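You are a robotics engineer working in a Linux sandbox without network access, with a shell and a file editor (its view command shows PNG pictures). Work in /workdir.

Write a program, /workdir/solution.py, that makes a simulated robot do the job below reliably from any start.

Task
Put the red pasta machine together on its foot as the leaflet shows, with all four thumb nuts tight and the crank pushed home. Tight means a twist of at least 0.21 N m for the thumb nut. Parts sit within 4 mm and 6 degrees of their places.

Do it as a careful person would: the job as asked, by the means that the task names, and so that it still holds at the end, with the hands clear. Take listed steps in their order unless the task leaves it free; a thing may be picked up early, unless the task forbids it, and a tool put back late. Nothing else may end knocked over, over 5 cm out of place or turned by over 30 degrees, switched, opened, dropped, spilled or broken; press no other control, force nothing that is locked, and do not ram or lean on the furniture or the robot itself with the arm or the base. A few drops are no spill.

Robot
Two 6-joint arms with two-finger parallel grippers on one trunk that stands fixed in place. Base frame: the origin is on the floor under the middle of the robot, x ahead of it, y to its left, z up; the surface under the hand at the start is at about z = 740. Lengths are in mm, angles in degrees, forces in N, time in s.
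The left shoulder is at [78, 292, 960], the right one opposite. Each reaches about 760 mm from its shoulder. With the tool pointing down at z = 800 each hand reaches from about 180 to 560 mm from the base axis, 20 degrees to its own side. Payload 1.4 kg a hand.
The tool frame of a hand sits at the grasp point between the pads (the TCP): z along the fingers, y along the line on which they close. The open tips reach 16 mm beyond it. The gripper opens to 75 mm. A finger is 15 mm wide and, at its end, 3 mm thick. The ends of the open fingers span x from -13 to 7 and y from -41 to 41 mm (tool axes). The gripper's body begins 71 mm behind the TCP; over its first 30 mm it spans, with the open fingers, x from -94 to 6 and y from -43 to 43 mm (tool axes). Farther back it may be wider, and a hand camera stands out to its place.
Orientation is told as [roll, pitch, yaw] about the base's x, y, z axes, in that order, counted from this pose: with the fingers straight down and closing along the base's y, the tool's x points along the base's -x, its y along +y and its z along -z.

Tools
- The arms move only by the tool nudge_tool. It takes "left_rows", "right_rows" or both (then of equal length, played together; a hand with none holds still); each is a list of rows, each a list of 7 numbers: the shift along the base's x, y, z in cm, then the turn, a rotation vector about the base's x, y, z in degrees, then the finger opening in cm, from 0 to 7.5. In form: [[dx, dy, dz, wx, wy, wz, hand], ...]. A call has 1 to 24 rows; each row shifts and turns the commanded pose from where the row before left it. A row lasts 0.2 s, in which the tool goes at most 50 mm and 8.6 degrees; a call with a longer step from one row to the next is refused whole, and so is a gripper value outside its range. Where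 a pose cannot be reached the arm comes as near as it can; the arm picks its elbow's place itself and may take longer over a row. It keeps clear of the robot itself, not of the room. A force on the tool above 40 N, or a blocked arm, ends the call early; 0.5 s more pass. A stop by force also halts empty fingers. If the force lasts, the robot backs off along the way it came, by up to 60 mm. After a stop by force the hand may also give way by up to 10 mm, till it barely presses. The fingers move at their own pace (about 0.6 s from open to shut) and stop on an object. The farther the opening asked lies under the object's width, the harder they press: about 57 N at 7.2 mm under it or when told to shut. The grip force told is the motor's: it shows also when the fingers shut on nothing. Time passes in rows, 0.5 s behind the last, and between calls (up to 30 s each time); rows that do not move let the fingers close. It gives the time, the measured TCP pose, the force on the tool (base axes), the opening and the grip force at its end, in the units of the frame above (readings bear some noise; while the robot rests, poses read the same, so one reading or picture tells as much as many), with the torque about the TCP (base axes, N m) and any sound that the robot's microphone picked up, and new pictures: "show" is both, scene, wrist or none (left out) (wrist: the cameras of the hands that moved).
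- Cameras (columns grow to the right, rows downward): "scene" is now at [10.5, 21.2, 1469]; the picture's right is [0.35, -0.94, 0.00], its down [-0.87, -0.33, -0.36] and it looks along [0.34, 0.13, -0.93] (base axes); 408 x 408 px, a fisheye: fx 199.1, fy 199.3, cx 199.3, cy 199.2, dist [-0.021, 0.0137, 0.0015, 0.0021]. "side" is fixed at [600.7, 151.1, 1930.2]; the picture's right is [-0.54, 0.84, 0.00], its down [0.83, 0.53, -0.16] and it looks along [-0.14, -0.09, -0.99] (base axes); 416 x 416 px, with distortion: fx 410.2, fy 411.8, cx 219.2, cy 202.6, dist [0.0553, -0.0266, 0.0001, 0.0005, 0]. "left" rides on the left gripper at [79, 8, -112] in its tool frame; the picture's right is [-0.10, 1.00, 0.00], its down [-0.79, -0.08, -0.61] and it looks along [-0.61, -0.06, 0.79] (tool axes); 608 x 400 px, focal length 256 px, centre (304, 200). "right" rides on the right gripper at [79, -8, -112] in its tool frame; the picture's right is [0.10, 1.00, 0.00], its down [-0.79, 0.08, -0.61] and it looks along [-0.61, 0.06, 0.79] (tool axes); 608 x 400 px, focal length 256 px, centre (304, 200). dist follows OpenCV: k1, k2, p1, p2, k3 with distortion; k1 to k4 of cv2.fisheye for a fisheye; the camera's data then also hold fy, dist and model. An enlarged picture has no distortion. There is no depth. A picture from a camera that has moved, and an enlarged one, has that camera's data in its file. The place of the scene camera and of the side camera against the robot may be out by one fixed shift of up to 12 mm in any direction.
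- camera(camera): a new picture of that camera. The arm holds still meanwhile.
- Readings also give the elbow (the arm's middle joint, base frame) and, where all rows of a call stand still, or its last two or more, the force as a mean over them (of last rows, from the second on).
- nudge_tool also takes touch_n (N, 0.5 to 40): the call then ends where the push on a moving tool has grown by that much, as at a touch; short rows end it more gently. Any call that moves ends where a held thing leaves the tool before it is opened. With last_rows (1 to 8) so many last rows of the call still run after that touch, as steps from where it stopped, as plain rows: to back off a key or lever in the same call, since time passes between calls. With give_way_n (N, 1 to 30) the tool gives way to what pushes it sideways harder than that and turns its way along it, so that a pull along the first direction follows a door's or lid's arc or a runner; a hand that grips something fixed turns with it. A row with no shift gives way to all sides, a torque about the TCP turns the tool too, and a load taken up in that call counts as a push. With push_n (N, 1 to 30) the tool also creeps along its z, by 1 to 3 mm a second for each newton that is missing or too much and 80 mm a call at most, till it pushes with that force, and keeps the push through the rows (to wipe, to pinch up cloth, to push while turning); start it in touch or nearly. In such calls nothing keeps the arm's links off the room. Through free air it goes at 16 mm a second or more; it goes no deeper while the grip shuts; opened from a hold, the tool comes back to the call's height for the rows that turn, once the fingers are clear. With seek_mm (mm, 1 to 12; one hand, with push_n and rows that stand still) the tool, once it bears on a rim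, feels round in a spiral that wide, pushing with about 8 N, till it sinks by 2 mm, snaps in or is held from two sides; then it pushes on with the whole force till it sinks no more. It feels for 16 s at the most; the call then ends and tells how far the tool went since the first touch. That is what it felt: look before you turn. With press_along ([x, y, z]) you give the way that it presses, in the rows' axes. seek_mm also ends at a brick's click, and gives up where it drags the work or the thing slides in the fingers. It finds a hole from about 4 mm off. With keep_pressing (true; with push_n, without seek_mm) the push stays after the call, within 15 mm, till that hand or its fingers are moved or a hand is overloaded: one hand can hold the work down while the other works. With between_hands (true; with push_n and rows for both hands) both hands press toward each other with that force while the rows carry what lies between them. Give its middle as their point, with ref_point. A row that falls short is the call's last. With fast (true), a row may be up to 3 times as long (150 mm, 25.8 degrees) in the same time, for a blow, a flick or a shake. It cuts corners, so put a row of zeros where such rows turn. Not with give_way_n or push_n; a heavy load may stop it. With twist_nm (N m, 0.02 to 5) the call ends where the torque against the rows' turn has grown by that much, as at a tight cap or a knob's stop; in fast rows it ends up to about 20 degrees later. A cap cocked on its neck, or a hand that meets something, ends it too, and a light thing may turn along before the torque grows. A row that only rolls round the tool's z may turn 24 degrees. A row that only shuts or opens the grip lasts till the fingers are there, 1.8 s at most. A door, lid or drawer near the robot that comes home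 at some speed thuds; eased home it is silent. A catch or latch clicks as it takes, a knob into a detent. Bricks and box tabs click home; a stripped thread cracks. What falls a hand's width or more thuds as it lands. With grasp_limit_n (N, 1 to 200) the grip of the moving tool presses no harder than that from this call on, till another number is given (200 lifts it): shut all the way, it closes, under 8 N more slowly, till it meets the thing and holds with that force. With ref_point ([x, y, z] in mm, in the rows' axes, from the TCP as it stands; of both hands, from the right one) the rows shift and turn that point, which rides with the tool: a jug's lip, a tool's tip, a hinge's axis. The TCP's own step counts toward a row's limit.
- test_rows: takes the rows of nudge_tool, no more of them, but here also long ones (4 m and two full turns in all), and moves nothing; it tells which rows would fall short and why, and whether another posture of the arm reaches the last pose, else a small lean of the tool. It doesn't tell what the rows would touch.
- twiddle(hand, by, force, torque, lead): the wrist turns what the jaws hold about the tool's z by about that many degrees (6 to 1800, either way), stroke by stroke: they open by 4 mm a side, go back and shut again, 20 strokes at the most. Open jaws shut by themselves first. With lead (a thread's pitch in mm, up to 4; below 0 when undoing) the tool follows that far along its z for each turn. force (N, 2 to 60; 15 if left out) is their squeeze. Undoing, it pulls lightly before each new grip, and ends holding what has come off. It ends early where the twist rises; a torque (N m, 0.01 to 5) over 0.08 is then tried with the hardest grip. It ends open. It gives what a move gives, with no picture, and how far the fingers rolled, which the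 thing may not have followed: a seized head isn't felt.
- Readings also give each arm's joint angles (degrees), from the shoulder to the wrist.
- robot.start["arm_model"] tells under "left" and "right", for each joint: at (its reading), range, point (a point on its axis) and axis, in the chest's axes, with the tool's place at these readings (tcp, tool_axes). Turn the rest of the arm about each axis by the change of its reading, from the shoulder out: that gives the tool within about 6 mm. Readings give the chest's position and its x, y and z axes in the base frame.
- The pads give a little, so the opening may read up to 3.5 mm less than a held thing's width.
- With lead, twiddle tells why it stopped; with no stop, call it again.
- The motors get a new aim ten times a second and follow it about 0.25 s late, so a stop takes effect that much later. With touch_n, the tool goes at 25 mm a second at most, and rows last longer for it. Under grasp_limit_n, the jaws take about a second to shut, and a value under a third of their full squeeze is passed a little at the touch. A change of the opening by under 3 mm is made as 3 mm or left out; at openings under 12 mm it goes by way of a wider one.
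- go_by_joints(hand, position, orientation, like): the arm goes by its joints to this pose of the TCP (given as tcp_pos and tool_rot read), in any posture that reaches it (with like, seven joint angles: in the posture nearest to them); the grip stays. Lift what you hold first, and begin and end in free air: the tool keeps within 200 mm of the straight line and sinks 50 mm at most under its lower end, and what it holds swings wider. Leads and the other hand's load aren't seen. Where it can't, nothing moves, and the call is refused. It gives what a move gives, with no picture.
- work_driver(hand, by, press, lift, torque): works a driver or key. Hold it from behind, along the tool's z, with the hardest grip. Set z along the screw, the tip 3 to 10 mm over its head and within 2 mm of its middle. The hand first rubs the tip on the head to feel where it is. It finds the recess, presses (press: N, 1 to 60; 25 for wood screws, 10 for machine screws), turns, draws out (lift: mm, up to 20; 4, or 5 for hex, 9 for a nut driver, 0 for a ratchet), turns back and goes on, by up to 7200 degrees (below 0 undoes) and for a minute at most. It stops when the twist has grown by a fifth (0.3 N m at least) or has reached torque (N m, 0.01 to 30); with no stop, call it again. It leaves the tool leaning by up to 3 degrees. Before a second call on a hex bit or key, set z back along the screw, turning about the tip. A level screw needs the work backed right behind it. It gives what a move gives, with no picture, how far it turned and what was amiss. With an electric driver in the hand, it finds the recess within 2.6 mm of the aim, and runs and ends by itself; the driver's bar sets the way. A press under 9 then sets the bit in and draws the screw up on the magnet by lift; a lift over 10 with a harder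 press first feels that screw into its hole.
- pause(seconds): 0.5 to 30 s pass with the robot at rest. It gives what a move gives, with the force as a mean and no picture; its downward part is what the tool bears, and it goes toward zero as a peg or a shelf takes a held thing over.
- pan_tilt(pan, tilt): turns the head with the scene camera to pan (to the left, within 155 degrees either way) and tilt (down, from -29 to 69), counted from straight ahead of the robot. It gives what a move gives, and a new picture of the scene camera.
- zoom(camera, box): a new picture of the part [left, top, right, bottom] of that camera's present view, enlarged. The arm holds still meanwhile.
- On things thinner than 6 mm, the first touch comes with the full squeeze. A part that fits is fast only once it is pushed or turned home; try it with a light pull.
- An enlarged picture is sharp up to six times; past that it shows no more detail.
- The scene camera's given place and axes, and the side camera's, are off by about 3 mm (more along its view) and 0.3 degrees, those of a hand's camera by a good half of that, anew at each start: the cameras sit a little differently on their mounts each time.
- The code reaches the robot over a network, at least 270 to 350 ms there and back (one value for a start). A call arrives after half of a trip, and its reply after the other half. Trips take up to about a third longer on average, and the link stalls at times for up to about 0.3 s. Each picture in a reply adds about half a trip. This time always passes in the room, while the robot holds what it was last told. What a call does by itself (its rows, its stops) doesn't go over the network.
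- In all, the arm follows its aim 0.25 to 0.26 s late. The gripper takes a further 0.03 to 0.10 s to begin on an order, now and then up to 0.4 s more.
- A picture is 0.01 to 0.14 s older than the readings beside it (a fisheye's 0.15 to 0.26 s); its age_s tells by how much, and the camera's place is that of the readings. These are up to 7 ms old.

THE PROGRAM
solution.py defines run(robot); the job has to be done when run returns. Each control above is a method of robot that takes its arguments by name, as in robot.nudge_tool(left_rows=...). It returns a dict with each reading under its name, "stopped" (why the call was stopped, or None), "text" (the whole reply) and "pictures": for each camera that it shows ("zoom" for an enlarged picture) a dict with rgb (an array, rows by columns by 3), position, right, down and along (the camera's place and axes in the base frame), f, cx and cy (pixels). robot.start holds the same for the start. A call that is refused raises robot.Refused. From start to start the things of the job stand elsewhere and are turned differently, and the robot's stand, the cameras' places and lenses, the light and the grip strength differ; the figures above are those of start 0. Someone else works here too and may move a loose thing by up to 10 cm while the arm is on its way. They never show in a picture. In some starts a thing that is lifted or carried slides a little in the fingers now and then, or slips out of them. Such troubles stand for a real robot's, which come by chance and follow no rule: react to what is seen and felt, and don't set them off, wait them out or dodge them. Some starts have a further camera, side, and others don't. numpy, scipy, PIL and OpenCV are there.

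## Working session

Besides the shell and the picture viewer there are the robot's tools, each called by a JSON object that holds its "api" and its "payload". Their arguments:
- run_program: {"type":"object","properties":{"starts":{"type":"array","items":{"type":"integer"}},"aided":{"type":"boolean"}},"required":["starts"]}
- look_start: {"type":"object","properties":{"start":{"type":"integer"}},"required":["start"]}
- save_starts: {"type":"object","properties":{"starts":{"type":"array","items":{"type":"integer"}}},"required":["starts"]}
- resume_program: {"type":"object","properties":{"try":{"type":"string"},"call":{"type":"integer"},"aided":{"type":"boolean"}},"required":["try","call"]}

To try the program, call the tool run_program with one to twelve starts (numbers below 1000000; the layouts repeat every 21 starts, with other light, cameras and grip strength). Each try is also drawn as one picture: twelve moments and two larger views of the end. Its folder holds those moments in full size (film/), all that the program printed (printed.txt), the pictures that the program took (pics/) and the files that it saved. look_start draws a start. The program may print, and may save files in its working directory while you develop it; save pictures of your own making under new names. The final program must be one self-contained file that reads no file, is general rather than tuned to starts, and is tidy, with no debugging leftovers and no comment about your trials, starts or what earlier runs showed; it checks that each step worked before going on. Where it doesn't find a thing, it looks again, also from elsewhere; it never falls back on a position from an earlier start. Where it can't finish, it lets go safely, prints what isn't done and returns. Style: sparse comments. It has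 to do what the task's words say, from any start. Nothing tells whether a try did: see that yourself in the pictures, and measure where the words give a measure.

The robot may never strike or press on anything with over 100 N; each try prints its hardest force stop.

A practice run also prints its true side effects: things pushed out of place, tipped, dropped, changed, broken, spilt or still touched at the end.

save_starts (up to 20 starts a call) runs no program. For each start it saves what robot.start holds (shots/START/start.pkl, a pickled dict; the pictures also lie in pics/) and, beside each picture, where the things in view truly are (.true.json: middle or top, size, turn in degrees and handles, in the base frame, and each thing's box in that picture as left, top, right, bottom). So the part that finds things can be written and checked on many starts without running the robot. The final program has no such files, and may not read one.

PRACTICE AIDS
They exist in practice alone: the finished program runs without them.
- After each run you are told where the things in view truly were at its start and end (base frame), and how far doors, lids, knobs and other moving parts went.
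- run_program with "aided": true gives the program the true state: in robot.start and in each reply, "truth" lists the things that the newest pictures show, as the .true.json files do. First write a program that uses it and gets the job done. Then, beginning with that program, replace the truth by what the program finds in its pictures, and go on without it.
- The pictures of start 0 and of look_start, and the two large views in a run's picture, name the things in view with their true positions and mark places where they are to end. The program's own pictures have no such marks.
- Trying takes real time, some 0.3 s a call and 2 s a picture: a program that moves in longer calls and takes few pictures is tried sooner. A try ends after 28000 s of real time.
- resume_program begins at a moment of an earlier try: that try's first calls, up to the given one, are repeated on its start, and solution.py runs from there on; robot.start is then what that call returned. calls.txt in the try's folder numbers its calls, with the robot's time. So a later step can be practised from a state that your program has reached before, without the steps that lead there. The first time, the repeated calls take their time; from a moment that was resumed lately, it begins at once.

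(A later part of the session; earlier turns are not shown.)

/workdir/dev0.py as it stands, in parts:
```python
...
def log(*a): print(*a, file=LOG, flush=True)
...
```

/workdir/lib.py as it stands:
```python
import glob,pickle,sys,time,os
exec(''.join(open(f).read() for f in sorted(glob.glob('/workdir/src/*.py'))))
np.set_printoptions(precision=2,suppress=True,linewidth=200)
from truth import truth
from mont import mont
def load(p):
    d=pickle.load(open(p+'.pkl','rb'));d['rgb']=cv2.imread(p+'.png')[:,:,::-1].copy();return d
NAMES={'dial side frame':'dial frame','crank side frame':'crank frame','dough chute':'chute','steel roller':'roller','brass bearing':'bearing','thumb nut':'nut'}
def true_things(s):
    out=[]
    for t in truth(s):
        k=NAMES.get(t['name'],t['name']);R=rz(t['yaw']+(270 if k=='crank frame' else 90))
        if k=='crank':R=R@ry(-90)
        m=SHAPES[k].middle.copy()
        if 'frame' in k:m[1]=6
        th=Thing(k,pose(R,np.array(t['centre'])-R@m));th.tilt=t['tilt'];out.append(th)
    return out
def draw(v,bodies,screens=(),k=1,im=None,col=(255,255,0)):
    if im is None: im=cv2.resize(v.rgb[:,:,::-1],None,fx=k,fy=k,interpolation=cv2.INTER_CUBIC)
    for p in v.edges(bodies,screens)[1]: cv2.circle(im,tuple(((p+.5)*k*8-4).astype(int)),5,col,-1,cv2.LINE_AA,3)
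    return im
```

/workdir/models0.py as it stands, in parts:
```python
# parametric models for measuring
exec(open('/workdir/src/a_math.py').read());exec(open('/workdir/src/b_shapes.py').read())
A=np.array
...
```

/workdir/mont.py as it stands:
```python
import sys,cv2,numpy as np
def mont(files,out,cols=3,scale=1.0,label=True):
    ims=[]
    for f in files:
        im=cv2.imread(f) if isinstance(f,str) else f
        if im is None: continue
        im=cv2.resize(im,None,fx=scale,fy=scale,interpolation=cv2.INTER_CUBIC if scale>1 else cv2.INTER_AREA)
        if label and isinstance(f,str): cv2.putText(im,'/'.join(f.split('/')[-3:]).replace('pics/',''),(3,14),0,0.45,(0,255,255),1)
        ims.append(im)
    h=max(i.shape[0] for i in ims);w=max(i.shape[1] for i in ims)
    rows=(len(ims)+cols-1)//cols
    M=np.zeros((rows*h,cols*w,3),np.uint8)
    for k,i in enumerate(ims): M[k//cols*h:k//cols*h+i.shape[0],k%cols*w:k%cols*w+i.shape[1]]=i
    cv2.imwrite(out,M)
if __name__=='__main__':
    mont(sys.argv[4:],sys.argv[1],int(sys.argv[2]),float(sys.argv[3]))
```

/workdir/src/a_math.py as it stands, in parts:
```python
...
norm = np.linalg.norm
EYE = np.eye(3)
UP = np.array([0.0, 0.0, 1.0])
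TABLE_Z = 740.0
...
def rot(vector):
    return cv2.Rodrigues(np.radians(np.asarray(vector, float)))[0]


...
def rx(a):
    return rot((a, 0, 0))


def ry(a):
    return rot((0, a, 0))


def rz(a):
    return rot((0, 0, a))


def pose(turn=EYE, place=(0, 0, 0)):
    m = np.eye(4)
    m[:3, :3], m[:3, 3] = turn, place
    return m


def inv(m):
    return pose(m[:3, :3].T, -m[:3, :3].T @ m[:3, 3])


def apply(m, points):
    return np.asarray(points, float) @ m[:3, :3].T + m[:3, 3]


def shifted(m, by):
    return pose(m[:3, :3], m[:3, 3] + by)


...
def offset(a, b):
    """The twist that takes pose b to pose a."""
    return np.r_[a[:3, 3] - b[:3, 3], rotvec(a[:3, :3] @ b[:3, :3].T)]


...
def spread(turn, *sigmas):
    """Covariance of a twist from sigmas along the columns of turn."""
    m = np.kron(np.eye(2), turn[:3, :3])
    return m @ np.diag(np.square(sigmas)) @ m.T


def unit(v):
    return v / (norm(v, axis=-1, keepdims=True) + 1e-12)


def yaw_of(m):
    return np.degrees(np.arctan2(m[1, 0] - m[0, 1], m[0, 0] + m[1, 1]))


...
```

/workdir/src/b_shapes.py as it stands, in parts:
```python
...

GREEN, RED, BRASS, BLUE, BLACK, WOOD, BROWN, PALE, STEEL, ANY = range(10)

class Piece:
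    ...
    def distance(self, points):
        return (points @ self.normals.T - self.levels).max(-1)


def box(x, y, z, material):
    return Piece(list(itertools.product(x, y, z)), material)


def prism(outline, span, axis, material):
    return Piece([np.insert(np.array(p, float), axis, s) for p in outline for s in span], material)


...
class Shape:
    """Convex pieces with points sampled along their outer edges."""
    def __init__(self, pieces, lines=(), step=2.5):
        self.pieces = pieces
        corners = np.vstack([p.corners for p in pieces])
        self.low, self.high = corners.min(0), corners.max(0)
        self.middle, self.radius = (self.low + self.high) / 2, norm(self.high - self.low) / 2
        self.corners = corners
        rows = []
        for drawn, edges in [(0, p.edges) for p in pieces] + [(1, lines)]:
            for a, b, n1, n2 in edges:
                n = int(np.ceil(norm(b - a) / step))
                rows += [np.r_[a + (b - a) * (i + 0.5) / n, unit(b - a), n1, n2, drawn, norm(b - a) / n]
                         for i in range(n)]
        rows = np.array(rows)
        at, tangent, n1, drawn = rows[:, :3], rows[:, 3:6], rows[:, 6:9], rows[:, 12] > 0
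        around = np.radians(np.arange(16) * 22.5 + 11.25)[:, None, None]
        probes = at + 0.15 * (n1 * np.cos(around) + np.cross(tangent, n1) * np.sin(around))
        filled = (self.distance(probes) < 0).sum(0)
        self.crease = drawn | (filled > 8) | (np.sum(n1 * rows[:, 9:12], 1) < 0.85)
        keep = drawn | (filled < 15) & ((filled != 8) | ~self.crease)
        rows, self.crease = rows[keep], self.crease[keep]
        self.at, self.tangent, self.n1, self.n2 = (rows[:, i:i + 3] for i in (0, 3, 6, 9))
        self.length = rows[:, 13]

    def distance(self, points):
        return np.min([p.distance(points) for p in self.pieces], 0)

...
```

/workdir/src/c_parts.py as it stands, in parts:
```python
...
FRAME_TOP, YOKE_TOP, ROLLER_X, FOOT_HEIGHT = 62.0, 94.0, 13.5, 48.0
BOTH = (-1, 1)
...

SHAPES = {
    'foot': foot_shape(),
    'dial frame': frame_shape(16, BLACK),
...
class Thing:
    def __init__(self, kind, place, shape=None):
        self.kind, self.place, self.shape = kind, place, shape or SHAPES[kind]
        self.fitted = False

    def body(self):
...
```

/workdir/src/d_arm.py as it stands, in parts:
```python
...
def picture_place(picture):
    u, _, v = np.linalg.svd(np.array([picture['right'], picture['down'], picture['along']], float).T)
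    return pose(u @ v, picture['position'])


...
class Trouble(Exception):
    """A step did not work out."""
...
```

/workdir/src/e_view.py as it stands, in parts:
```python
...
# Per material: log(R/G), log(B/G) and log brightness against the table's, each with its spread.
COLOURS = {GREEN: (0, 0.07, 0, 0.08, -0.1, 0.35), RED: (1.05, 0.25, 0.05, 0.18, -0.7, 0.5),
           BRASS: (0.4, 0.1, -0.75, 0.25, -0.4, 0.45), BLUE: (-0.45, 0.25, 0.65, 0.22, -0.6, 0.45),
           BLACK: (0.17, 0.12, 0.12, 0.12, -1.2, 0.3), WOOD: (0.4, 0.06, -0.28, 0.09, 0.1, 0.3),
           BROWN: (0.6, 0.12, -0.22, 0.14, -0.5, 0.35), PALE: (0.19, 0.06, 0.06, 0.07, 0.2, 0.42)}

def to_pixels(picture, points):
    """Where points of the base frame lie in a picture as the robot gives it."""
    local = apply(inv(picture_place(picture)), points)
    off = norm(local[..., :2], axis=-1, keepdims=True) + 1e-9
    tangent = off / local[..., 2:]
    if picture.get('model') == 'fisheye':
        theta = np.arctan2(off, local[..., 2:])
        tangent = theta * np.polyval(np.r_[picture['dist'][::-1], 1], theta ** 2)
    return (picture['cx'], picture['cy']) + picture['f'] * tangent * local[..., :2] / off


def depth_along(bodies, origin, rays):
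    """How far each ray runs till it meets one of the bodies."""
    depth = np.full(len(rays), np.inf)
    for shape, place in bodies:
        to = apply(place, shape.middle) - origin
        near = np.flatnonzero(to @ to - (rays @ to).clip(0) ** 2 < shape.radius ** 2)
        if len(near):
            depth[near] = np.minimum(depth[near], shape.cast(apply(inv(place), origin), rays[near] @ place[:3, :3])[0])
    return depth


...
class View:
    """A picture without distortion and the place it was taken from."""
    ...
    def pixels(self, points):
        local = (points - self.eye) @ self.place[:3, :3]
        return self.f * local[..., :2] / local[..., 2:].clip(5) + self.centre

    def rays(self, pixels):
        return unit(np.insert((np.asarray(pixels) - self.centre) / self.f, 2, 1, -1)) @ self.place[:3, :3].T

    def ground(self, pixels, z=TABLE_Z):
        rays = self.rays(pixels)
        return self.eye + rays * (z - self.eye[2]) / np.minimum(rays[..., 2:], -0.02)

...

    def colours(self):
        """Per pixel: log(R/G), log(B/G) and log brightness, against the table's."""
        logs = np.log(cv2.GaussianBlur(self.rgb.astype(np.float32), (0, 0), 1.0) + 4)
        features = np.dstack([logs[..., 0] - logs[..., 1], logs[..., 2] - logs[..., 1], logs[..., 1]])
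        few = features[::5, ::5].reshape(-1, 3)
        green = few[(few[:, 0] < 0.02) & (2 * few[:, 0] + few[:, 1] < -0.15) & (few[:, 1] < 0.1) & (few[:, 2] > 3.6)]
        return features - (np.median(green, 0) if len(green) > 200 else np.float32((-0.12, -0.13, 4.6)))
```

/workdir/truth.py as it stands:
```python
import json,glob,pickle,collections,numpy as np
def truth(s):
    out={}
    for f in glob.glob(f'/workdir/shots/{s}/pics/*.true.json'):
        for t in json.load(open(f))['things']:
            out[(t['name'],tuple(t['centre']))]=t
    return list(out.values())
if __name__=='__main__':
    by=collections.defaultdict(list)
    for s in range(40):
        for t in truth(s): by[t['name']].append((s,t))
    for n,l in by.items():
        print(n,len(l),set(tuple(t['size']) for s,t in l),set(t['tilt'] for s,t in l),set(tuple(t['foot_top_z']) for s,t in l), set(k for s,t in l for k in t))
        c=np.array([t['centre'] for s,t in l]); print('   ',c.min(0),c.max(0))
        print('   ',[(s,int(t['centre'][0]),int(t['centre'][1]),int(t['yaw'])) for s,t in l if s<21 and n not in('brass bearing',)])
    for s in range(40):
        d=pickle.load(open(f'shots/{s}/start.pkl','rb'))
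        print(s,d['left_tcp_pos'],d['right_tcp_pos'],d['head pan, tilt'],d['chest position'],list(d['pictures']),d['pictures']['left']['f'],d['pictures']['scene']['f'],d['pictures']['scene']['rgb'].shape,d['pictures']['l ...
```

View /workdir/v/a.png

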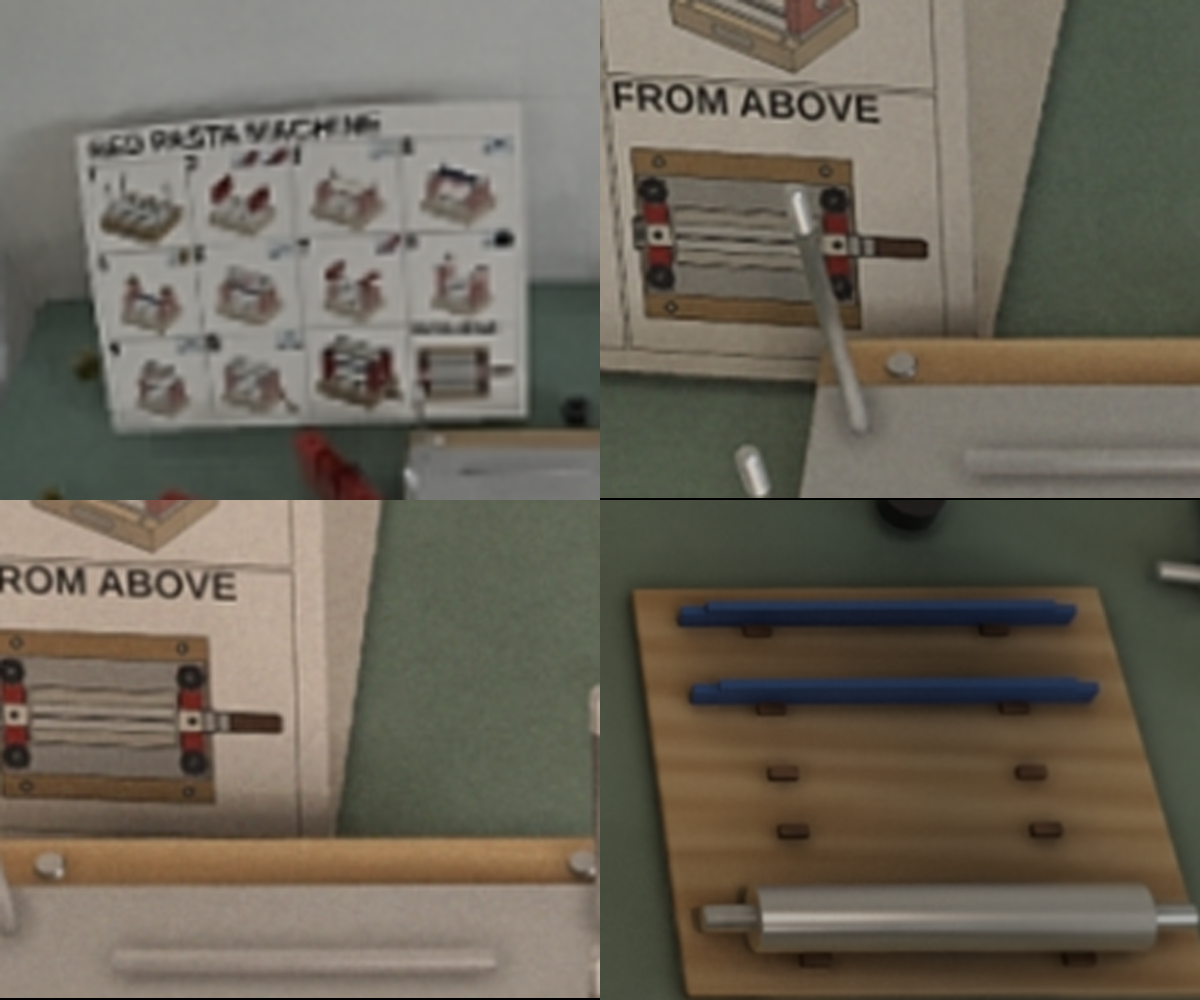

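```bash
cd /workdir; export OMP_NUM_THREADS=1 OPENBLAS_NUM_THREADS=1; python - <<'E'
s=open('src/e_view.py').read()
a=s.index("COLOURS = {");b=s.index("def to_pixels")
s=s[:a]+'''COLOURS = {GREEN: (0.01, 0.05, -0.01, 0.06, -0.15, 0.3), RED: (1.05, 0.25, -0.03, 0.1, -0.9, 0.45),
           BRASS: (0.3, 0.12, -0.65, 0.18, -0.3, 0.35), BLUE: (-0.25, 0.15, 0.55, 0.15, -0.6, 0.4),
           BLACK: (0.15, 0.06, 0.09, 0.06, -1.1, 0.3), WOOD: (0.39, 0.06, -0.27, 0.08, 0.1, 0.25),
           BROWN: (0.42, 0.07, -0.13, 0.07, -0.45, 0.3), PALE: (0.15, 0.05, 0.07, 0.05, 0.3, 0.35)}


'''+s[b:]
s=s.replace("def depth_along(",'''def stitched(whole, tiles, f=1000):
    """One picture from enlarged parts of another, each brought to its exposure."""
    corners = np.array([(np.array(c) - (t['cx'], t['cy'])) / t['f'] for t in tiles for c in (0, t['rgb'].shape[1::-1])])
    low = corners.min(0)
    size = tuple(((corners.max(0) - low) * f).astype(int))
    total = np.zeros((*size[::-1], 4), np.float32)
    for tile in tiles:
        view = View(tile, picture_place(whole))
        grid = np.mgrid[8:view.size[0]:12, 8:view.size[1]:12].reshape(2, -1).T
        at = to_pixels(whole, view.eye + 500 * view.rays(grid)).astype(int).clip(0, np.array(whole['rgb'].shape[1::-1]) - 1)
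        gain = np.median((whole['rgb'][at[:, 1], at[:, 0]] + 1.0) / (view.rgb[grid[:, 1], grid[:, 0]] + 1.0), 0)
        weight = np.outer(*[np.minimum(np.arange(n), np.arange(n)[::-1]).clip(0, 20) ** 2 for n in view.size[::-1]])
        k = f / view.f
        total += cv2.warpAffine(np.float32(np.dstack([view.rgb * gain * weight[..., None], weight])),
                                np.c_[np.eye(2) * k, -view.centre * k - low * f - 0.5], size)
    rgb = (total[..., :3] / (total[..., 3:] + 1e-6)).clip(0, 255).astype(np.uint8)
    return {'rgb': rgb, 'f': f, 'cx': -low[0] * f, 'cy': -low[1] * f}


def depth_along(''')
s=s[:s.index("    def colours(self):")]+'''    def classify(self):
        """Works out, per material, how well each pixel shows it: from -1 to 1."""
        logs = np.log(cv2.GaussianBlur(self.rgb.astype(np.float32), (0, 0), 0.8) + 4)
        features = [logs[..., 0] - logs[..., 1], logs[..., 2] - logs[..., 1], logs[..., 1]]
        red, blue, light = few = np.array([f[::5, ::5].ravel() for f in features])
        green = few[:, (red < 0.02) & (2 * red + blue < -0.15) & (blue < 0.1) & (light > 3.6)]
        table = np.median(green, 1) if green.shape[1] > 200 else np.float32((-0.12, -0.13, 4.5))
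        odds = {}
        for material, numbers in COLOURS.items():
            off = sum(((f - (t + m)) / s) ** 2 for f, t, m, s in zip(features, table, numbers[::2], numbers[1::2]))
            odds[material] = (1 + off / 8) ** -5 / float(np.prod(numbers[1::2]))
        half, blank = sum(odds.values()) / 2, self.rgb.max(2) == 0
        self.like = {material: np.where(blank, 0, p / half - 1) for material, p in odds.items()}
        self.hidden = blank.astype(np.uint8)
        return self

    def paint(self, canvas, body, value=None, k=1.0, shift=0.0):
        """Draws a body in its materials' numbers, or in one value."""
        shape, place = body
        eye = apply(inv(place), self.eye)
        for piece in sorted(shape.pieces, key=lambda p: -norm((p.low + p.high) / 2 - eye)):
            outline = np.int32((self.pixels(apply(place, piece.corners)) * k + shift).clip(-3e4, 3e4) * 16)
            cv2.fillConvexPoly(canvas, cv2.convexHull(outline), piece.material if value is None else value, cv2.LINE_8, 4)

    def hide(self, bodies):
        """What these bodies cover tells nothing about anything else."""
        canvas = np.zeros_like(self.hidden)
        for body in bodies:
            self.paint(canvas, body, 1)
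        self.hidden |= cv2.dilate(canvas, np.ones((3, 3), np.uint8))

    def match(self, shape, places, reach):
        """Slides the shape's colours over the picture by up to reach mm, from each of the places.

        Gives per place the area that agrees (mm2), its share of the part in view, that part's share and the shift."""
        middle = apply(places[0], shape.middle)
        scale, at = self.scale(middle), self.pixels(middle)
        k = min(1.0, 70 / (shape.radius * scale))
        spans = [np.abs(self.pixels(apply(p, shape.corners)) - at).max() for p in places[::len(places) // 6 + 1]]
        half, slide = min(int(max(spans) * k * 1.15) + 3, 250), int(reach * scale * k)
        warp, size = np.c_[np.eye(2) * k, half + slide - at * k], (2 * (half + slide) + 1,) * 2
        seen = 1 - cv2.warpAffine(self.hidden, warp, size, flags=cv2.INTER_NEAREST, borderValue=1)
        window = np.dstack([cv2.warpAffine(self.like[m], warp, size) * seen - 0.08 * (1 - seen) for m in shape.materials])
        results = []
        for place in places:
            canvas = np.full((2 * half + 1,) * 2, ANY, np.uint8)
            self.paint(canvas, (shape, place), None, k, half - at * k)
            template = np.float32(canvas[..., None] == shape.materials)
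            _, best, _, (x, y) = cv2.minMaxLoc(cv2.matchTemplate(np.float32(window), template, cv2.TM_CCORR))
            shown, whole = np.sum(seen[y:y + 2 * half + 1, x:x + 2 * half + 1][canvas != ANY]) + 1, template.sum() + 1
            results.append((best / (k * scale) ** 2, (best + 0.08 * (whole - shown)) / shown, shown / whole,
                            (np.array([x, y]) - slide) / k))
        return results
'''
s=s.replace("corners = np.array([(np.array(c) - (t['cx'], t['cy'])) / t['f'] for t in tiles for c in (0,","corners = np.array([(np.array(c) - (t['cx'], t['cy'])) / t['f'] for t in tiles for c in (0,")
open('src/e_view.py','w').write(s)
s=open('src/b_shapes.py').read()
s=s.replace("GREEN, RED, BRASS, BLUE, BLACK, WOOD, BROWN, PALE, STEEL, ANY = range(10)","GREEN, RED, BRASS, BLUE, BLACK, WOOD, BROWN, PALE, ANY = range(9)")
s=s.replace("        self.corners = corners\n","        self.corners, self.materials = corners, np.unique([p.material for p in pieces])\n")
open('src/b_shapes.py','w').write(s)
s=open('src/c_parts.py').read().replace('STEEL','PALE')
s=s.replace("SHAPES = {\n",'''def rack_shape():
    cleats = [box((x + a * gap, x + a * (gap + 4)), (b * 44, b * 56), (8, 12.5), BROWN)
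              for x, gap in ((71.3, 2.6), (34, 2.6), (-13.6, 12), (-66.4, 12)) for a in BOTH for b in BOTH]
    return Shape([box((-90, 90), (-100, 100), (0, 8), WOOD)] + cleats, step=4)


SHAPES = {
    'leaflet': Shape([prism([(0, 0), (152, 264), (156, 264), (156, 0)], (-211.5, 211.5), 1, PALE)], step=6),
    'rack': rack_shape(),
''')
open('src/c_parts.py','w').write(s)
E
cat > src/f_bench.py <<'E'


# ---------------------------------------------------------------- what stands on the table

PARTS = {'dial frame': 1, 'crank frame': 1, 'chute': 1, 'scraper': 2, 'bearing': 4, 'roller': 2, 'yoke': 2, 'nut': 4,
         'hopper': 1, 'crank': 1}
MAIN_MATERIAL = {'dial frame': RED, 'crank frame': RED, 'yoke': RED, 'bearing': BRASS, 'scraper': BLUE, 'crank': BROWN,
                 'chute': PALE, 'hopper': PALE, 'roller': PALE, 'nut': BLACK}
# After how many degrees about the upright a part looks the same again.
PERIOD = {'scraper': 180, 'bearing': 180, 'roller': 180, 'yoke': 180, 'hopper': 180, 'nut': 30}
# The ways a part can lie, the usual one first.
FRAME_RESTS = [EYE, rx(90), rx(-70), rx(180), ry(90)]
RESTS = {'dial frame': FRAME_RESTS, 'crank frame': FRAME_RESTS, 'chute': [EYE, ry(90), ry(206)],
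         'scraper': [EYE, ry(90), ry(180)], 'bearing': [EYE, rx(90), ry(90), rx(180)], 'roller': [EYE],
         'yoke': [EYE, rx(90), rx(168)], 'nut': [EYE, rx(180), rx(90)], 'hopper': [EYE, rx(180), ry(70)],
         'crank': [ry(-90), ry(90)]}


class Sighting:
    def __init__(self, kind, place, area, agreement, shown, quality):
        self.kind, self.place, self.shown, self.quality, self.agreement = kind, place, shown, quality, agreement
        self.score = area * quality
        self.good = agreement > 0.45 and quality > 0.45 and agreement + quality > 1.15 and shown > 0.12


class Bench:
    """The table, the walls beside it and the things on it."""

    def __init__(self):
        self.things, self.fixtures, self.walls, self.table = [], {}, [], None

    @property
    def foot(self):
        return self.fixtures['foot']

    def bodies(self, but=()):
        return [t.body() for t in [*self.fixtures.values(), *self.things] if t not in but]

    def missing(self):
        kinds = [t.kind for t in self.things]
        return [kind for kind, count in PARTS.items() if kinds.count(kind) < count]

    def on_table(self, points, margin=0.0):
        place, half = self.table
        return (np.abs(apply(inv(place), points)[..., :2]) < half - margin).all(-1)

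    def floor(self, points):
        """The height of what a thing would rest on, under each point."""
        z = np.full(points.shape[:-1], TABLE_Z)
        if 'rack' in self.fixtures:
            local = apply(inv(self.fixtures['rack'].place), points)[..., :2]
            for piece in SHAPES['rack'].pieces:
                z[((local > piece.low[:2]) & (local < piece.high[:2])).all(-1)] = TABLE_Z + piece.high[2]
        return z

    def rested(self, shape, turn, at, rock=False):
        """The pose of a shape that rests with its middle above a point; with rock, it tips along its length."""
        places = []
        for tip in np.arange(-14, 15, 1.0) if rock else [0]:
            tipped = rot(unit(np.cross(UP, turn[:, 1])) * tip) @ turn
            place = pose(tipped, np.r_[at[:2], 0] - tipped @ shape.middle)
            points = apply(place, shape.at if rock else shape.corners)
            lift = np.max((self.floor(points) if rock else TABLE_Z) - points[:, 2])
            places.append((lift, shifted(place, lift * UP)))
        return min(places, key=lambda p: p[0])[1]

    def near_rack(self, shape, place):
        return self.floor(apply(place, shape.at[::4])).max() > TABLE_Z

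    def slid(self, view, shape, place, shift):
        """The place moved over the table so that it shifts by so many pixels."""
        middle = apply(place, shape.middle)
        return shifted(place, view.ground(view.pixels(middle) + shift, middle[2]) - middle)

    def sight(self, view, kind, place, screens, sway=0.0):
        """Settles a guess at a part on the picture's edges and rates it; sway is the camera's doubt in height."""
        shape = SHAPES[kind]
        loose = kind in ('scraper', 'roller') and self.near_rack(shape, place)
        if loose:
            middle = apply(place, shape.middle)
            pixel, level = view.pixels(middle), rot(np.cross(UP, place[:3, 1]) * np.degrees(place[2, 1])) @ place[:3, :3]
            for _ in range(2):
                place = self.rested(shape, level, view.ground(pixel, middle[2]), True)
                middle = apply(place, shape.middle)
        tilt = 0.3 + sway / 2
        doubt = spread(rz(yaw_of(place)), 6, 6, 0.5 + sway + 3 * loose, tilt + 4 * loose,
                       tilt + 10 * loose * (kind == 'scraper'), 8)
        first = int(np.clip(4 * view.scale(place[:3, 3]), 6, 14))
        fit = view.fit([(shape, place)], doubt, screens, reaches=(first, first * 2 // 3, 4))
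        place = fit.motion @ place
        return Sighting(kind, place, *view.match(shape, [place], 0)[0][:3], fit.quality)

    def search(self, view, kind, turns, pixel, reach, screens, sway=0.0, tries=3):
        """The best sightings of a part in one of these turns, near a pixel."""
        shape = SHAPES[kind]
        height = apply(self.rested(shape, turns[0], UP), shape.middle)[2]
        places = [self.rested(shape, turn, view.ground(pixel, height)) for turn in turns]
        ranked = sorted(zip(view.match(shape, places, reach), places), key=lambda r: -r[0][0])
        chosen = []
        for (area, agreement, _, shift), place in ranked:
            if len(chosen) < tries and area > 0.6 * ranked[0][0][0] and agreement > 0.15 and all(
                    norm(offset(place, other)[3:]) > 20 for other, _ in chosen):
                chosen.append((place, self.slid(view, shape, place, shift)))
        return [self.sight(view, kind, place, screens, sway) for _, place in chosen]

    def turns(self, kind, rest):
        step = min(30.0, 420 / SHAPES[kind].radius)
        period = PERIOD.get(kind, 360) if rest[2, 2] ** 2 > 0.99 else 360
        return [rz(yaw) @ rest for yaw in np.linspace(0, period, int(period / step), endpoint=False)]

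    def prepare(self, view, screens):
        """Sets a picture up for finding parts: only the table counts, and not what is known on it."""
        view.classify()
        y, x = np.mgrid[:view.size[1]:4, :view.size[0]:4]
        within = self.on_table(view.ground(np.dstack([x, y]), TABLE_Z + 4), 2)
        within = cv2.resize(np.uint8(within), tuple(view.size), interpolation=cv2.INTER_NEAREST)
        view.hidden |= (within == 0) & (view.like[RED] < 0) & (view.like[BLUE] < 0)
        view.hide([body for body in screens if body[0] is not SHAPES['rack']])
        if 'rack' in self.fixtures:
            cleats = np.zeros_like(view.hidden)
            view.paint(cleats, self.fixtures['rack'].body(), 1)
            for material in (BROWN, BLACK):
                view.like[material][cleats > 0] = view.like[material][cleats > 0].clip(max=0)

    def discover(self, view, screens=(), sway=0.0, fallen=False):
        """Adds the missing parts that a picture shows; with fallen, also those that lie in another way."""
        screens = list(screens)
        self.prepare(view, self.bodies() + screens)
        found = []
        for material in dict.fromkeys(MAIN_MATERIAL.values()):
            spent = np.zeros_like(view.hidden)
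            for _ in range(10):
                kinds = [k for k in self.missing() if MAIN_MATERIAL[k] == material]
                mask = np.uint8((view.like[material] > 0.2) & (view.hidden + spent == 0))
                count, labels, stats, centres = cv2.connectedComponentsWithStats(
                    cv2.morphologyEx(mask, cv2.MORPH_OPEN, np.ones((3, 3), np.uint8)))
                if count < 2 or not kinds:
                    break
                blob = 1 + np.argmax(stats[1:, cv2.CC_STAT_AREA])
                if stats[blob, cv2.CC_STAT_AREA] < 40 * view.scale(view.ground(centres[blob])) ** 2:
                    break
                sightings = [s for kind in kinds for rest in RESTS[kind][:None if fallen else 1]
                             for s in self.search(view, kind, self.turns(kind, rest), centres[blob],
                                                  0.7 * SHAPES[kind].radius + 5, self.bodies() + screens, sway)]
                sightings = [s for s in sightings if s.good and self.room_for(s)]
                if sightings:
                    best = max(sightings, key=lambda s: s.score)
                    found.append(Thing(best.kind, best.place))
                    found[-1].sighting = best
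                    self.things.append(found[-1])
                    view.hide([found[-1].body()])
                    view.hidden |= cv2.dilate(view.hidden, np.ones((7, 7), np.uint8)) & (labels == blob)
                else:
                    spent[labels == blob] = 1
        return found

    def room_for(self, sighting):
        points = apply(sighting.place, SHAPES[sighting.kind].at[::3])
        others = [body for body in self.bodies() if body[0] is not SHAPES['rack']]
        return self.on_table(points.mean(0)) and all(s.distance(apply(inv(p), points)).min() > -5 for s, p in others)

    def find_fixture(self, view, kind, near, reach, yaws):
        shape = SHAPES[kind]
        for _ in range(2):
            places = [self.rested(shape, rz(yaw), near) for yaw in yaws]
            (_, agreement, _, shift), place = max(zip(view.match(shape, places, reach), places), key=lambda r: r[0][0])
            place, reach = self.slid(view, shape, place, shift), 30
            near = apply(place, shape.middle)
        free = 10 if kind == 'foot' else 0.5
        fit = view.fit([(shape, place)], spread(EYE, 10, 10, free, 0.3, 0.3, 4), self.bodies(), reaches=(14, 9, 6, 4, 4))
        if agreement > 0.3 and fit.quality > 0.35:
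            self.fixtures[kind] = Thing(kind, fit.motion @ place)
            self.fixtures[kind].sighting = (agreement, fit.quality)

    def find_table(self, view):
        green = cv2.morphologyEx(np.uint8(view.like[GREEN] > 0.6), cv2.MORPH_OPEN, np.ones((9, 9), np.uint8))
        _, labels, stats, _ = cv2.connectedComponentsWithStats(green)
        y, x = np.nonzero(labels == 1 + np.argmax(stats[1:, cv2.CC_STAT_AREA]))
        points = view.ground(np.c_[x, y][::7])
        centre, _, yaw = cv2.minAreaRect(np.float32(points[:, :2]))
        place = pose(rz((yaw + 45) % 90 - 45), (*centre, TABLE_Z))
        half = np.abs(apply(inv(place), points))[:, :2].max(0)
        self.table = place, half
        self.walls = [(place[:3, i], place[:3, i] @ place[:3, 3] + half[i]) for i in (0, 1)]

    def survey(self, view):
        """Reads the first picture of the whole table. The foot's known height sets the camera right."""
        self.find_table(view.classify())
        self.prepare(view, [])
        self.find_fixture(view, 'foot', self.table[0][:3, 3], 300, np.arange(-30, 31, 3))
        if 'foot' not in self.fixtures:
            raise Trouble('the foot is not in sight')
        level = pose(rz(yaw_of(self.foot.place)), (*self.foot.place[:2, 3], TABLE_Z + FOOT_HEIGHT))
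        view.place, self.foot.place = level @ inv(self.foot.place) @ view.place, level
        self.find_table(view)
        for kind, yaws in (('leaflet', np.arange(-20, 21, 2)), ('rack', np.arange(-45, 46, 3))):
            view.hide(self.bodies())
            self.find_fixture(view, kind, self.table[0][:3, 3] + (200 * (kind == 'leaflet'), 0, 0), 450, yaws)
        self.discover(view)
E
cat > t_survey.py <<'E'
from lib import *
ims=[]
for s in [int(a) for a in sys.argv[1:]] or range(21):
    p,P=pickle.load(open(f'sv/{s}.pk','rb'));t0=time.time();v=View(p,P);b=Bench();b.survey(v);dt=time.time()-t0
    T=true_things(s);bad=[];E=[]
    for t in T:
        c=[x for x in b.things if x.kind==t.kind]
        if not c: bad.append((t.kind,'missing'));continue
        x=min(c,key=lambda x:norm(x.middle()-t.middle()));E.append((t,x))
    m=np.median([x.middle()-t.middle() for t,x in E],0)
    for t,x in E:
        d=x.middle()-t.middle()-m;per=PERIOD.get(t.kind,360);a=(np.degrees(np.arctan2(*x.place[1::-1,1])-np.arctan2(*t.place[1::-1,1]))+per/2)%per-per/2
        if norm(d)>6 or abs(a)>6 and t.kind!='nut': bad.append((t.kind,d.round(),round(a)))
    print(s,'%.1fs'%dt,b.foot.place[:2,3],round(yaw_of(b.foot.place),1),list(b.fixtures)[1:],b.table[1].round(),m.round(),b.missing(),bad,'minq',min((round(x.sighting.quality+x.sighting.agreement,2),x.kind) for x in b.things),flush=True)
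    pickle.dump(([(t.kind,t.place) for t in b.things],{k:t.place for k,t in b.fixtures.items()},b.table,b.walls),open(f'sv/{s}.world','wb'))
    im=draw(v,b.bodies());h,w=im.shape[:2];ims.append(im[60:720,w//2-790:w//2+790])
mont(ims[:2],'v/a.png',1)
E
python t_survey.py
```

```text
0 4.9s [518.41  97.08] -0.0 ['leaflet'] [291. 573.] [ 4. -3. -0.] [] [('scraper', array([ 4., -1., -7.]), 0), ('roller', array([ 3., -1., -8.]), 0), ('roller', array([ 4., -1., -8.]), 0)] minq (np.float64(1.28), 'crank')
1 5.5s [519.34   1.75] -0.3 ['leaflet'] [294. 573.] [ 6.  2. -0.] ['crank'] [('crank', 'missing'), ('scraper', array([ 1.,  0., -7.]), 0), ('roller', array([-1., -2., -6.]), -3), ('scraper', array([ 2., -3., -5.]), -2), ('roller', array([ 1., -1., -8.]), 0)] minq (np.float64(1.32), 'nut')
2 5.5s [512.7  -96.98] 0.4 ['leaflet'] [294. 573.] [-3.  2. -0.] ['dial frame', 'crank'] [('dial frame', 'missing'), ('crank', 'missing'), ('crank frame', array([-180.,  606.,   -0.]), -19), ('roller', array([ 8., -4., -8.]), 0), ('scraper', array([12.,  3.,  1.]), 3), ('roller', array([ 7., -3., -8.]), 0)] minq (np.float64(1.15), 'scraper')
3 5.5s [512.67  -4.33] -0.1 ['leaflet'] [293. 572.] [-1. -4. -0.] ['crank'] [('crank', 'missing'), ('roller', array([ 3., -1., -8.]), 0), ('roller', array([ 3., -1., -8.]), 0)] minq (np.float64(1.33), 'bearing')
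4 5.5s [509.55  -2.23] -0.4 ['leaflet'] [293. 573.] [-3. -2. -0.] ['crank'] [('crank', 'missing'), ('dial frame', array([ 100., -440.,   -0.]), -102), ('crank frame', array([-104.,  439.,   -0.]), 100), ('roller', array([ 0., -0., -8.]), 0)] minq (np.float64(1.29), 'dial frame')
5 4.0s [510.    -0.61] -0.1 ['leaflet'] [294. 573.] [-4.  0. -0.] ['nut'] [('scraper', array([ 7., -3., -6.]), 0), ('roller', array([ 4., -2., -8.]), 0)] minq (np.float64(1.27), 'crank')
6 5.2s [507.9  -43.83] -0.2 ['leaflet'] [292. 572.] [-6.  7.  0.] ['crank'] [('crank', 'missing'), ('dial frame', array([ 161., -419.,   -0.]), -87), ('crank frame', array([-163.,  418.,   -0.]), 87), ('roller', array([ 2., -2., -7.]), -1), ('roller', array([ 3., -3., -8.]), -1)] minq (np.float64(1.27), 'bearing')
7 4.9s [516.21   3.89] 0.2 ['leaflet'] [289. 572.] [ 2.  3. -0.] ['crank'] [('crank', 'missing'), ('roller', array([ 7., -2., -7.]), 0), ('roller', array([ 8., -1., -8.]), 0)] minq (np.float64(1.19), 'bearing')
8 5.1s [515.99   6.43] -0.2 ['leaflet'] [292. 572.] [ 3.  7. -0.] ['nut', 'crank'] [('crank', 'missing'), ('dial frame', array([ 239., -503.,   -0.]), -1), ('crank frame', array([-242.,  504.,   -0.]), 1), ('scraper', array([ 2., -0., -7.]), -1), ('roller', array([ 1.,  0., -8.]), -1), ('scraper', array([ 2., -1., -7.]), -1)] minq (np.float64(1.25), 'bearing')
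9 5.4s [ 513.99 -102.14] 0.3 ['leaflet'] [294. 573.] [ 0. -3. -0.] ['bearing', 'crank'] [('crank', 'missing'), ('roller', array([ 3., -4., -5.]), -2), ('scraper', array([ 5., -2., -7.]), 0), ('roller', array([ 4., -2., -8.]), 0), ('bearing', array([204., 221.,   0.]), 59), ('bearing', array([-34., -99.,   0.]), -52)] minq (np.float64(1.27), 'roller')
10 5.5s [512.92 -45.7 ] 0.1 ['leaflet'] [293. 573.] [-2.  5. -0.] ['crank'] [('crank', 'missing'), ('roller', array([ 5., -3., -7.]), 0), ('roller', array([ 5., -2., -8.]), 0)] minq (np.float64(1.32), 'bearing')
11 5.0s [518.62   2.72] 0.1 ['leaflet'] [290. 574.] [5. 3. 0.] [] [('scraper', array([ 4., -2., -7.]), 0), ('roller', array([ 4., -4., -7.]), 0), ('roller', array([ 4., -4., -8.]), 0)] minq (np.float64(1.25), 'crank')
12 4.6s [522.39  47.5 ] -0.1 ['leaflet'] [292. 574.] [ 8. -2. -0.] ['crank'] [('crank', 'missing'), ('roller', array([ 2., -4., -8.]), -2), ('scraper', array([ 4., -1., -7.]), 0), ('roller', array([ 4., -1., -7.]), 0)] minq (np.float64(1.32), 'roller')
13 5.0s [518.52  98.13] -0.0 ['leaflet'] [293. 573.] [ 4. -2. -0.] ['scraper', 'crank'] [('crank', 'missing'), ('roller', array([ 4., -2., -7.]), 0), ('scraper', array([144., 139.,  -6.]), 63), ('roller', array([ 4., -1., -7.]), 0)] minq (np.float64(1.27), 'bearing')
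14 4.5s [ 514.05 -107.12] -0.0 ['leaflet'] [294. 573.] [ 0. -9. -0.] ['nut', 'crank'] [('crank', 'missing'), ('scraper', array([ 4., -1., -7.]), 0), ('roller', array([ 3., -1., -7.]), -1), ('roller', array([ 3., -1., -7.]), -1)] minq (np.float64(1.35), 'nut')
15 4.6s [521.33  -3.1 ] -0.1 ['leaflet'] [293. 572.] [ 7. -3. -0.] ['nut', 'crank'] [('crank', 'missing'), ('roller', array([ 2., -0., -8.]), 0), ('scraper', array([ 4.,  1., -4.]), 1), ('roller', array([ 2.,  0., -8.]), 0), ('nut', array([-129.,  -14.,    1.]), 2)] minq (np.float64(1.3), 'bearing')
16 5.1s [516.81  41.62] -0.1 ['leaflet'] [293. 573.] [ 3. -8. -0.] ['crank'] [('crank', 'missing'), ('roller', array([ 3., -1., -7.]), 0), ('roller', array([ 3.,  0., -8.]), 0)] minq (np.float64(1.35), 'bearing')
17 4.9s [517.69   1.72] 0.2 ['leaflet'] [292. 573.] [ 3.  2. -0.] ['crank'] [('crank', 'missing'), ('scraper', array([ 5., -1., -8.]), 0), ('roller', array([ 5., -1., -8.]), 0)] minq (np.float64(1.4), 'bearing')
18 5.3s [509.37   0.96] -0.3 ['leaflet'] [293. 573.] [-4.  1. -0.] ['crank'] [('crank', 'missing'), ('roller', array([ 2., -0., -8.]), 0), ('scraper', array([ 5., -0., -6.]), 2), ('roller', array([ 3., -1., -8.]), 0)] minq (np.float64(1.28), 'bearing')
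19 5.2s [ 508.01 -106.25] -0.0 ['leaflet'] [293. 573.] [-6. -8. -0.] ['crank'] [('crank', 'missing'), ('roller', array([ 2., -1., -7.]), -1), ('scraper', array([ 5., -2., -7.]), -1), ('roller', array([ 3., -2., -8.]), -1)] minq (np.float64(1.29), 'roller')
20 5.2s [523.69  49.95] -0.2 ['leaflet'] [292. 574.] [10.  0.  0.] ['crank'] [('crank', 'missing'), ('dial frame', array([  62., -200.,   -0.]), -91), ('crank frame', array([-64., 203.,  -0.]), 95), ('scraper', array([ 3., -1., -7.]), 0), ('roller', array([ 2., -1., -8.]), 0), ('roller', array([ 2., -2., -8.]), 0)] minq (np.float64(1.21), 'crank frame')
```

```bash
cd /workdir; export OMP_NUM_THREADS=1 OPENBLAS_NUM_THREADS=1; cat > t.py <<'E'
from lib import *
pal=np.array([(60,110,60),(0,0,255),(0,200,200),(255,0,0),(0,0,0),(100,160,220),(30,60,120),(255,255,255)],np.uint8)
ims=[]
for s in (13,9):
    p,P=pickle.load(open(f'sv/{s}.pk','rb'));v=View(p,P);b=Bench();b.survey(v)
    im=pal[np.argmax([v.like[m] for m in range(8)],0)];im=draw(v,b.bodies(),im=im,col=(255,0,255));h,w=im.shape[:2];ims.append(im[60:660,w//2-700:w//2+850])
    print(b.fixtures['leaflet'].sighting,b.foot.sighting)
mont(ims,'v/a.png',1)
E
python t.py
```

```text
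(np.float64(0.6954808247383004), np.float64(0.7459187382066653)) (np.float64(0.6112385603087029), np.float64(0.6936500594499052))
(np.float64(0.7263320721366747), np.float64(0.8293877545857354)) (np.float64(0.6647930392250473), np.float64(0.7481872291856014))
```

View /workdir/v/a.png

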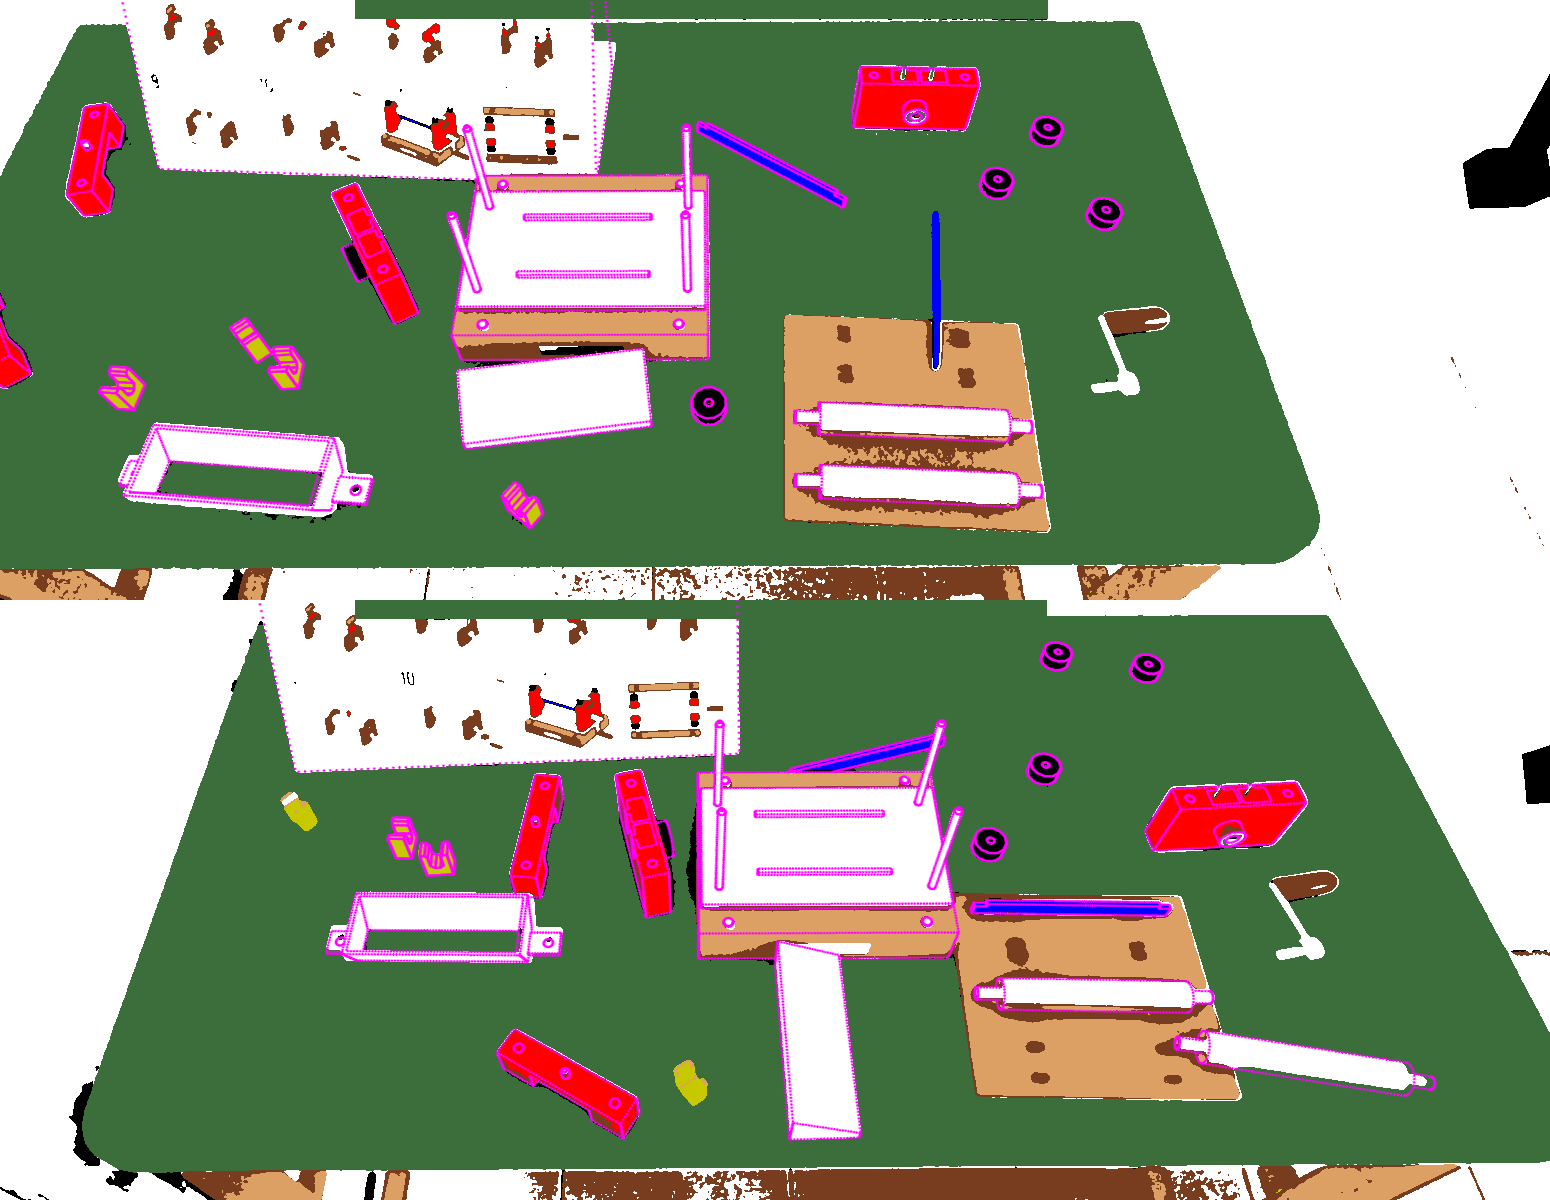

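```bash
cd /workdir; export OMP_NUM_THREADS=1 OPENBLAS_NUM_THREADS=1; sed -i 's/WOOD, BROWN, PALE, ANY = range(9)/WOOD, PALE, ANY = range(8)/' src/b_shapes.py; sed -i 's/BROWN/WOOD/g' src/c_parts.py; python - <<'E'
s=open('src/e_view.py').read()
s=s.replace("""WOOD: (0.39, 0.06, -0.27, 0.08, 0.1, 0.25),
           BROWN: (0.42, 0.07, -0.13, 0.07, -0.45, 0.3), PALE""","""WOOD: (0.4, 0.07, -0.2, 0.1, -0.15, 0.4),
           PALE""")
open('src/e_view.py','w').write(s)
s=open('src/f_bench.py').read()
s=s.replace("'crank': BROWN","'crank': WOOD").replace("""            cleats = np.zeros_like(view.hidden)
            view.paint(cleats, self.fixtures['rack'].body(), 1)
            for material in (BROWN, BLACK):
                view.like[material][cleats > 0] = view.like[material][cleats > 0].clip(max=0)
""","""            board = np.zeros_like(view.hidden)
            view.paint(board, self.fixtures['rack'].body(), 1)
            view.like[WOOD][cv2.dilate(board, np.ones((5, 5), np.uint8)) > 0] = 0
""").replace("agreement > 0.3 and fit.quality > 0.35","agreement > 0.2 and fit.quality > 0.35").replace("for _ in range(10):","for _ in range(14):")
s=s.replace("""450, yaws)
        self.discover(view)
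""","""450, yaws)
        self.prepare(view, [])
        self.discover(view)
        frames = [t for t in self.things if t.kind in FRAMES]
        self.prepare(view, self.bodies(frames))
        options = [[self.reread(view, t, kind) for kind in FRAMES] for t in frames]
        if len(frames) == 2:
            best = max(zip(options[0], options[1][::-1]), key=lambda pair: pair[0].score + pair[1].score)
            for thing, sighting in zip(frames, best):
                thing.become(sighting.kind, sighting.place)

    def reread(self, view, thing, kind, screens=(), sway=0.0):
        \"\"\"The better sighting of a thing as this kind, as it is believed to stand or turned end for end.\"\"\"
        screens = [*self.bodies([thing]), *screens]
        return max((self.sight(view, kind, thing.place @ pose(rz(a)), screens, sway) for a in (0, 180)), key=lambda s: s.score)
""").replace("        self.prepare(view, [])\n        self.discover(view)","        self.discover(view)")
s=s.replace("PARTS = {","FRAMES = ('dial frame', 'crank frame')\nPARTS = {")
s=s.replace("""                sightings = [s for s in sightings if s.good""","""                if globals().get('DEBUG'): print(material, view.ground(centres[blob]), stats[blob, 4], [(s.kind, round(s.agreement, 2), round(s.quality, 2), round(s.shown, 2), round(s.score)) for s in sightings])  # DEBUG
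                sightings = [s for s in sightings if s.good""")
open('src/f_bench.py','w').write(s)
s=open('src/c_parts.py').read()
s=s.replace("""    def __init__(self, kind, place, shape=None):
        self.kind, self.place, self.shape = kind, place, shape or SHAPES[kind]
        self.fitted = False
""","""    def __init__(self, kind, place):
        self.become(kind, place)
        self.fitted = False

    def become(self, kind, place):
        self.kind, self.place, self.shape = kind, place, SHAPES[kind]
""")
open('src/c_parts.py','w').write(s)
E
sed -i "s/round(x.sighting.quality+x.sighting.agreement,2)/round(float(x.sighting.quality+x.sighting.agreement),2)/; s/list(b.fixtures)\[1:\],b.table\[1\].round(),m.round(),/len(b.fixtures),/" t_survey.py; python t_survey.py
```

```text
0 3.7s [518.41  97.08] -0.0 3 [] [] minq (1.27, 'crank')
1 3.5s [519.34   1.75] -0.3 3 ['crank'] [('crank', 'missing'), ('roller', array([ 0.,  0., -7.]), -1)] minq (1.32, 'nut')
2 3.6s [512.72 -96.99] 0.4 3 ['dial frame', 'crank'] [('dial frame', 'missing'), ('crank', 'missing'), ('crank frame', array([-180.,  606.,   -0.]), -19), ('roller', array([ 7., -3., -5.]), 0), ('scraper', array([12.,  3.,  1.]), 3), ('roller', array([ 6., -2., -6.]), 0)] minq (1.15, 'scraper')
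3 3.7s [512.67  -4.33] -0.1 3 ['crank'] [('crank', 'missing')] minq (1.36, 'nut')
4 3.3s [509.54  -2.23] -0.4 3 ['crank'] [('crank', 'missing')] minq (1.31, 'nut')
5 3.2s [510.02  -0.61] -0.1 3 ['nut'] [] minq (1.32, 'crank')
6 3.4s [507.92 -43.83] -0.2 3 [] [] minq (1.27, 'crank')
7 3.6s [516.25   3.9 ] 0.2 3 ['roller', 'crank'] [('crank', 'missing'), ('roller', array([ 6., -1., -4.]), 0), ('roller', array([-143.,   15.,   -4.]), -75)] minq (1.27, 'bearing')
8 3.5s [516.01   6.43] -0.2 3 ['nut'] [('scraper', array([ 2., -1., -7.]), -1)] minq (1.25, 'crank')
9 3.3s [ 513.99 -102.14] 0.3 3 ['bearing', 'crank'] [('crank', 'missing'), ('roller', array([ 5., -1., -4.]), 0), ('scraper', array([ 7., -2., -7.]), 0), ('bearing', array([-33., -99.,   0.]), -52)] minq (1.24, 'roller')
10 3.7s [512.92 -45.7 ] 0.1 3 ['crank'] [('crank', 'missing')] minq (1.38, 'nut')
11 3.7s [518.5    2.72] 0.1 3 [] [] minq (1.32, 'crank')
12 3.1s [522.38  47.51] -0.1 3 [] [] minq (1.25, 'crank')
13 3.4s [518.51  98.13] -0.0 3 ['crank'] [('crank', 'missing')] minq (1.35, 'nut')
14 3.3s [ 514.06 -107.12] -0.0 3 ['nut'] [] minq (1.25, 'crank')
15 3.9s [521.35  -3.1 ] -0.1 3 ['nut', 'crank'] [('crank', 'missing'), ('nut', array([-129.,  -15.,    1.]), 2)] minq (1.35, 'nut')
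16 3.5s [516.83  41.63] -0.1 3 ['crank'] [('crank', 'missing')] minq (1.36, 'roller')
17 3.6s [517.7    1.72] 0.2 3 ['crank'] [('crank', 'missing')] minq (1.4, 'roller')
18 3.6s [509.36   0.96] -0.3 3 ['crank'] [('crank', 'missing')] minq (1.16, 'roller')
19 3.3s [ 508.03 -106.25] -0.0 3 ['crank'] [('crank', 'missing'), ('roller', array([ 2., -2., -6.]), -1)] minq (1.28, 'roller')
20 3.9s [523.68  49.94] -0.2 3 ['crank'] [('crank', 'missing'), ('roller', array([ 2., -1., -6.]), 0)] minq (1.26, 'dial frame')
```

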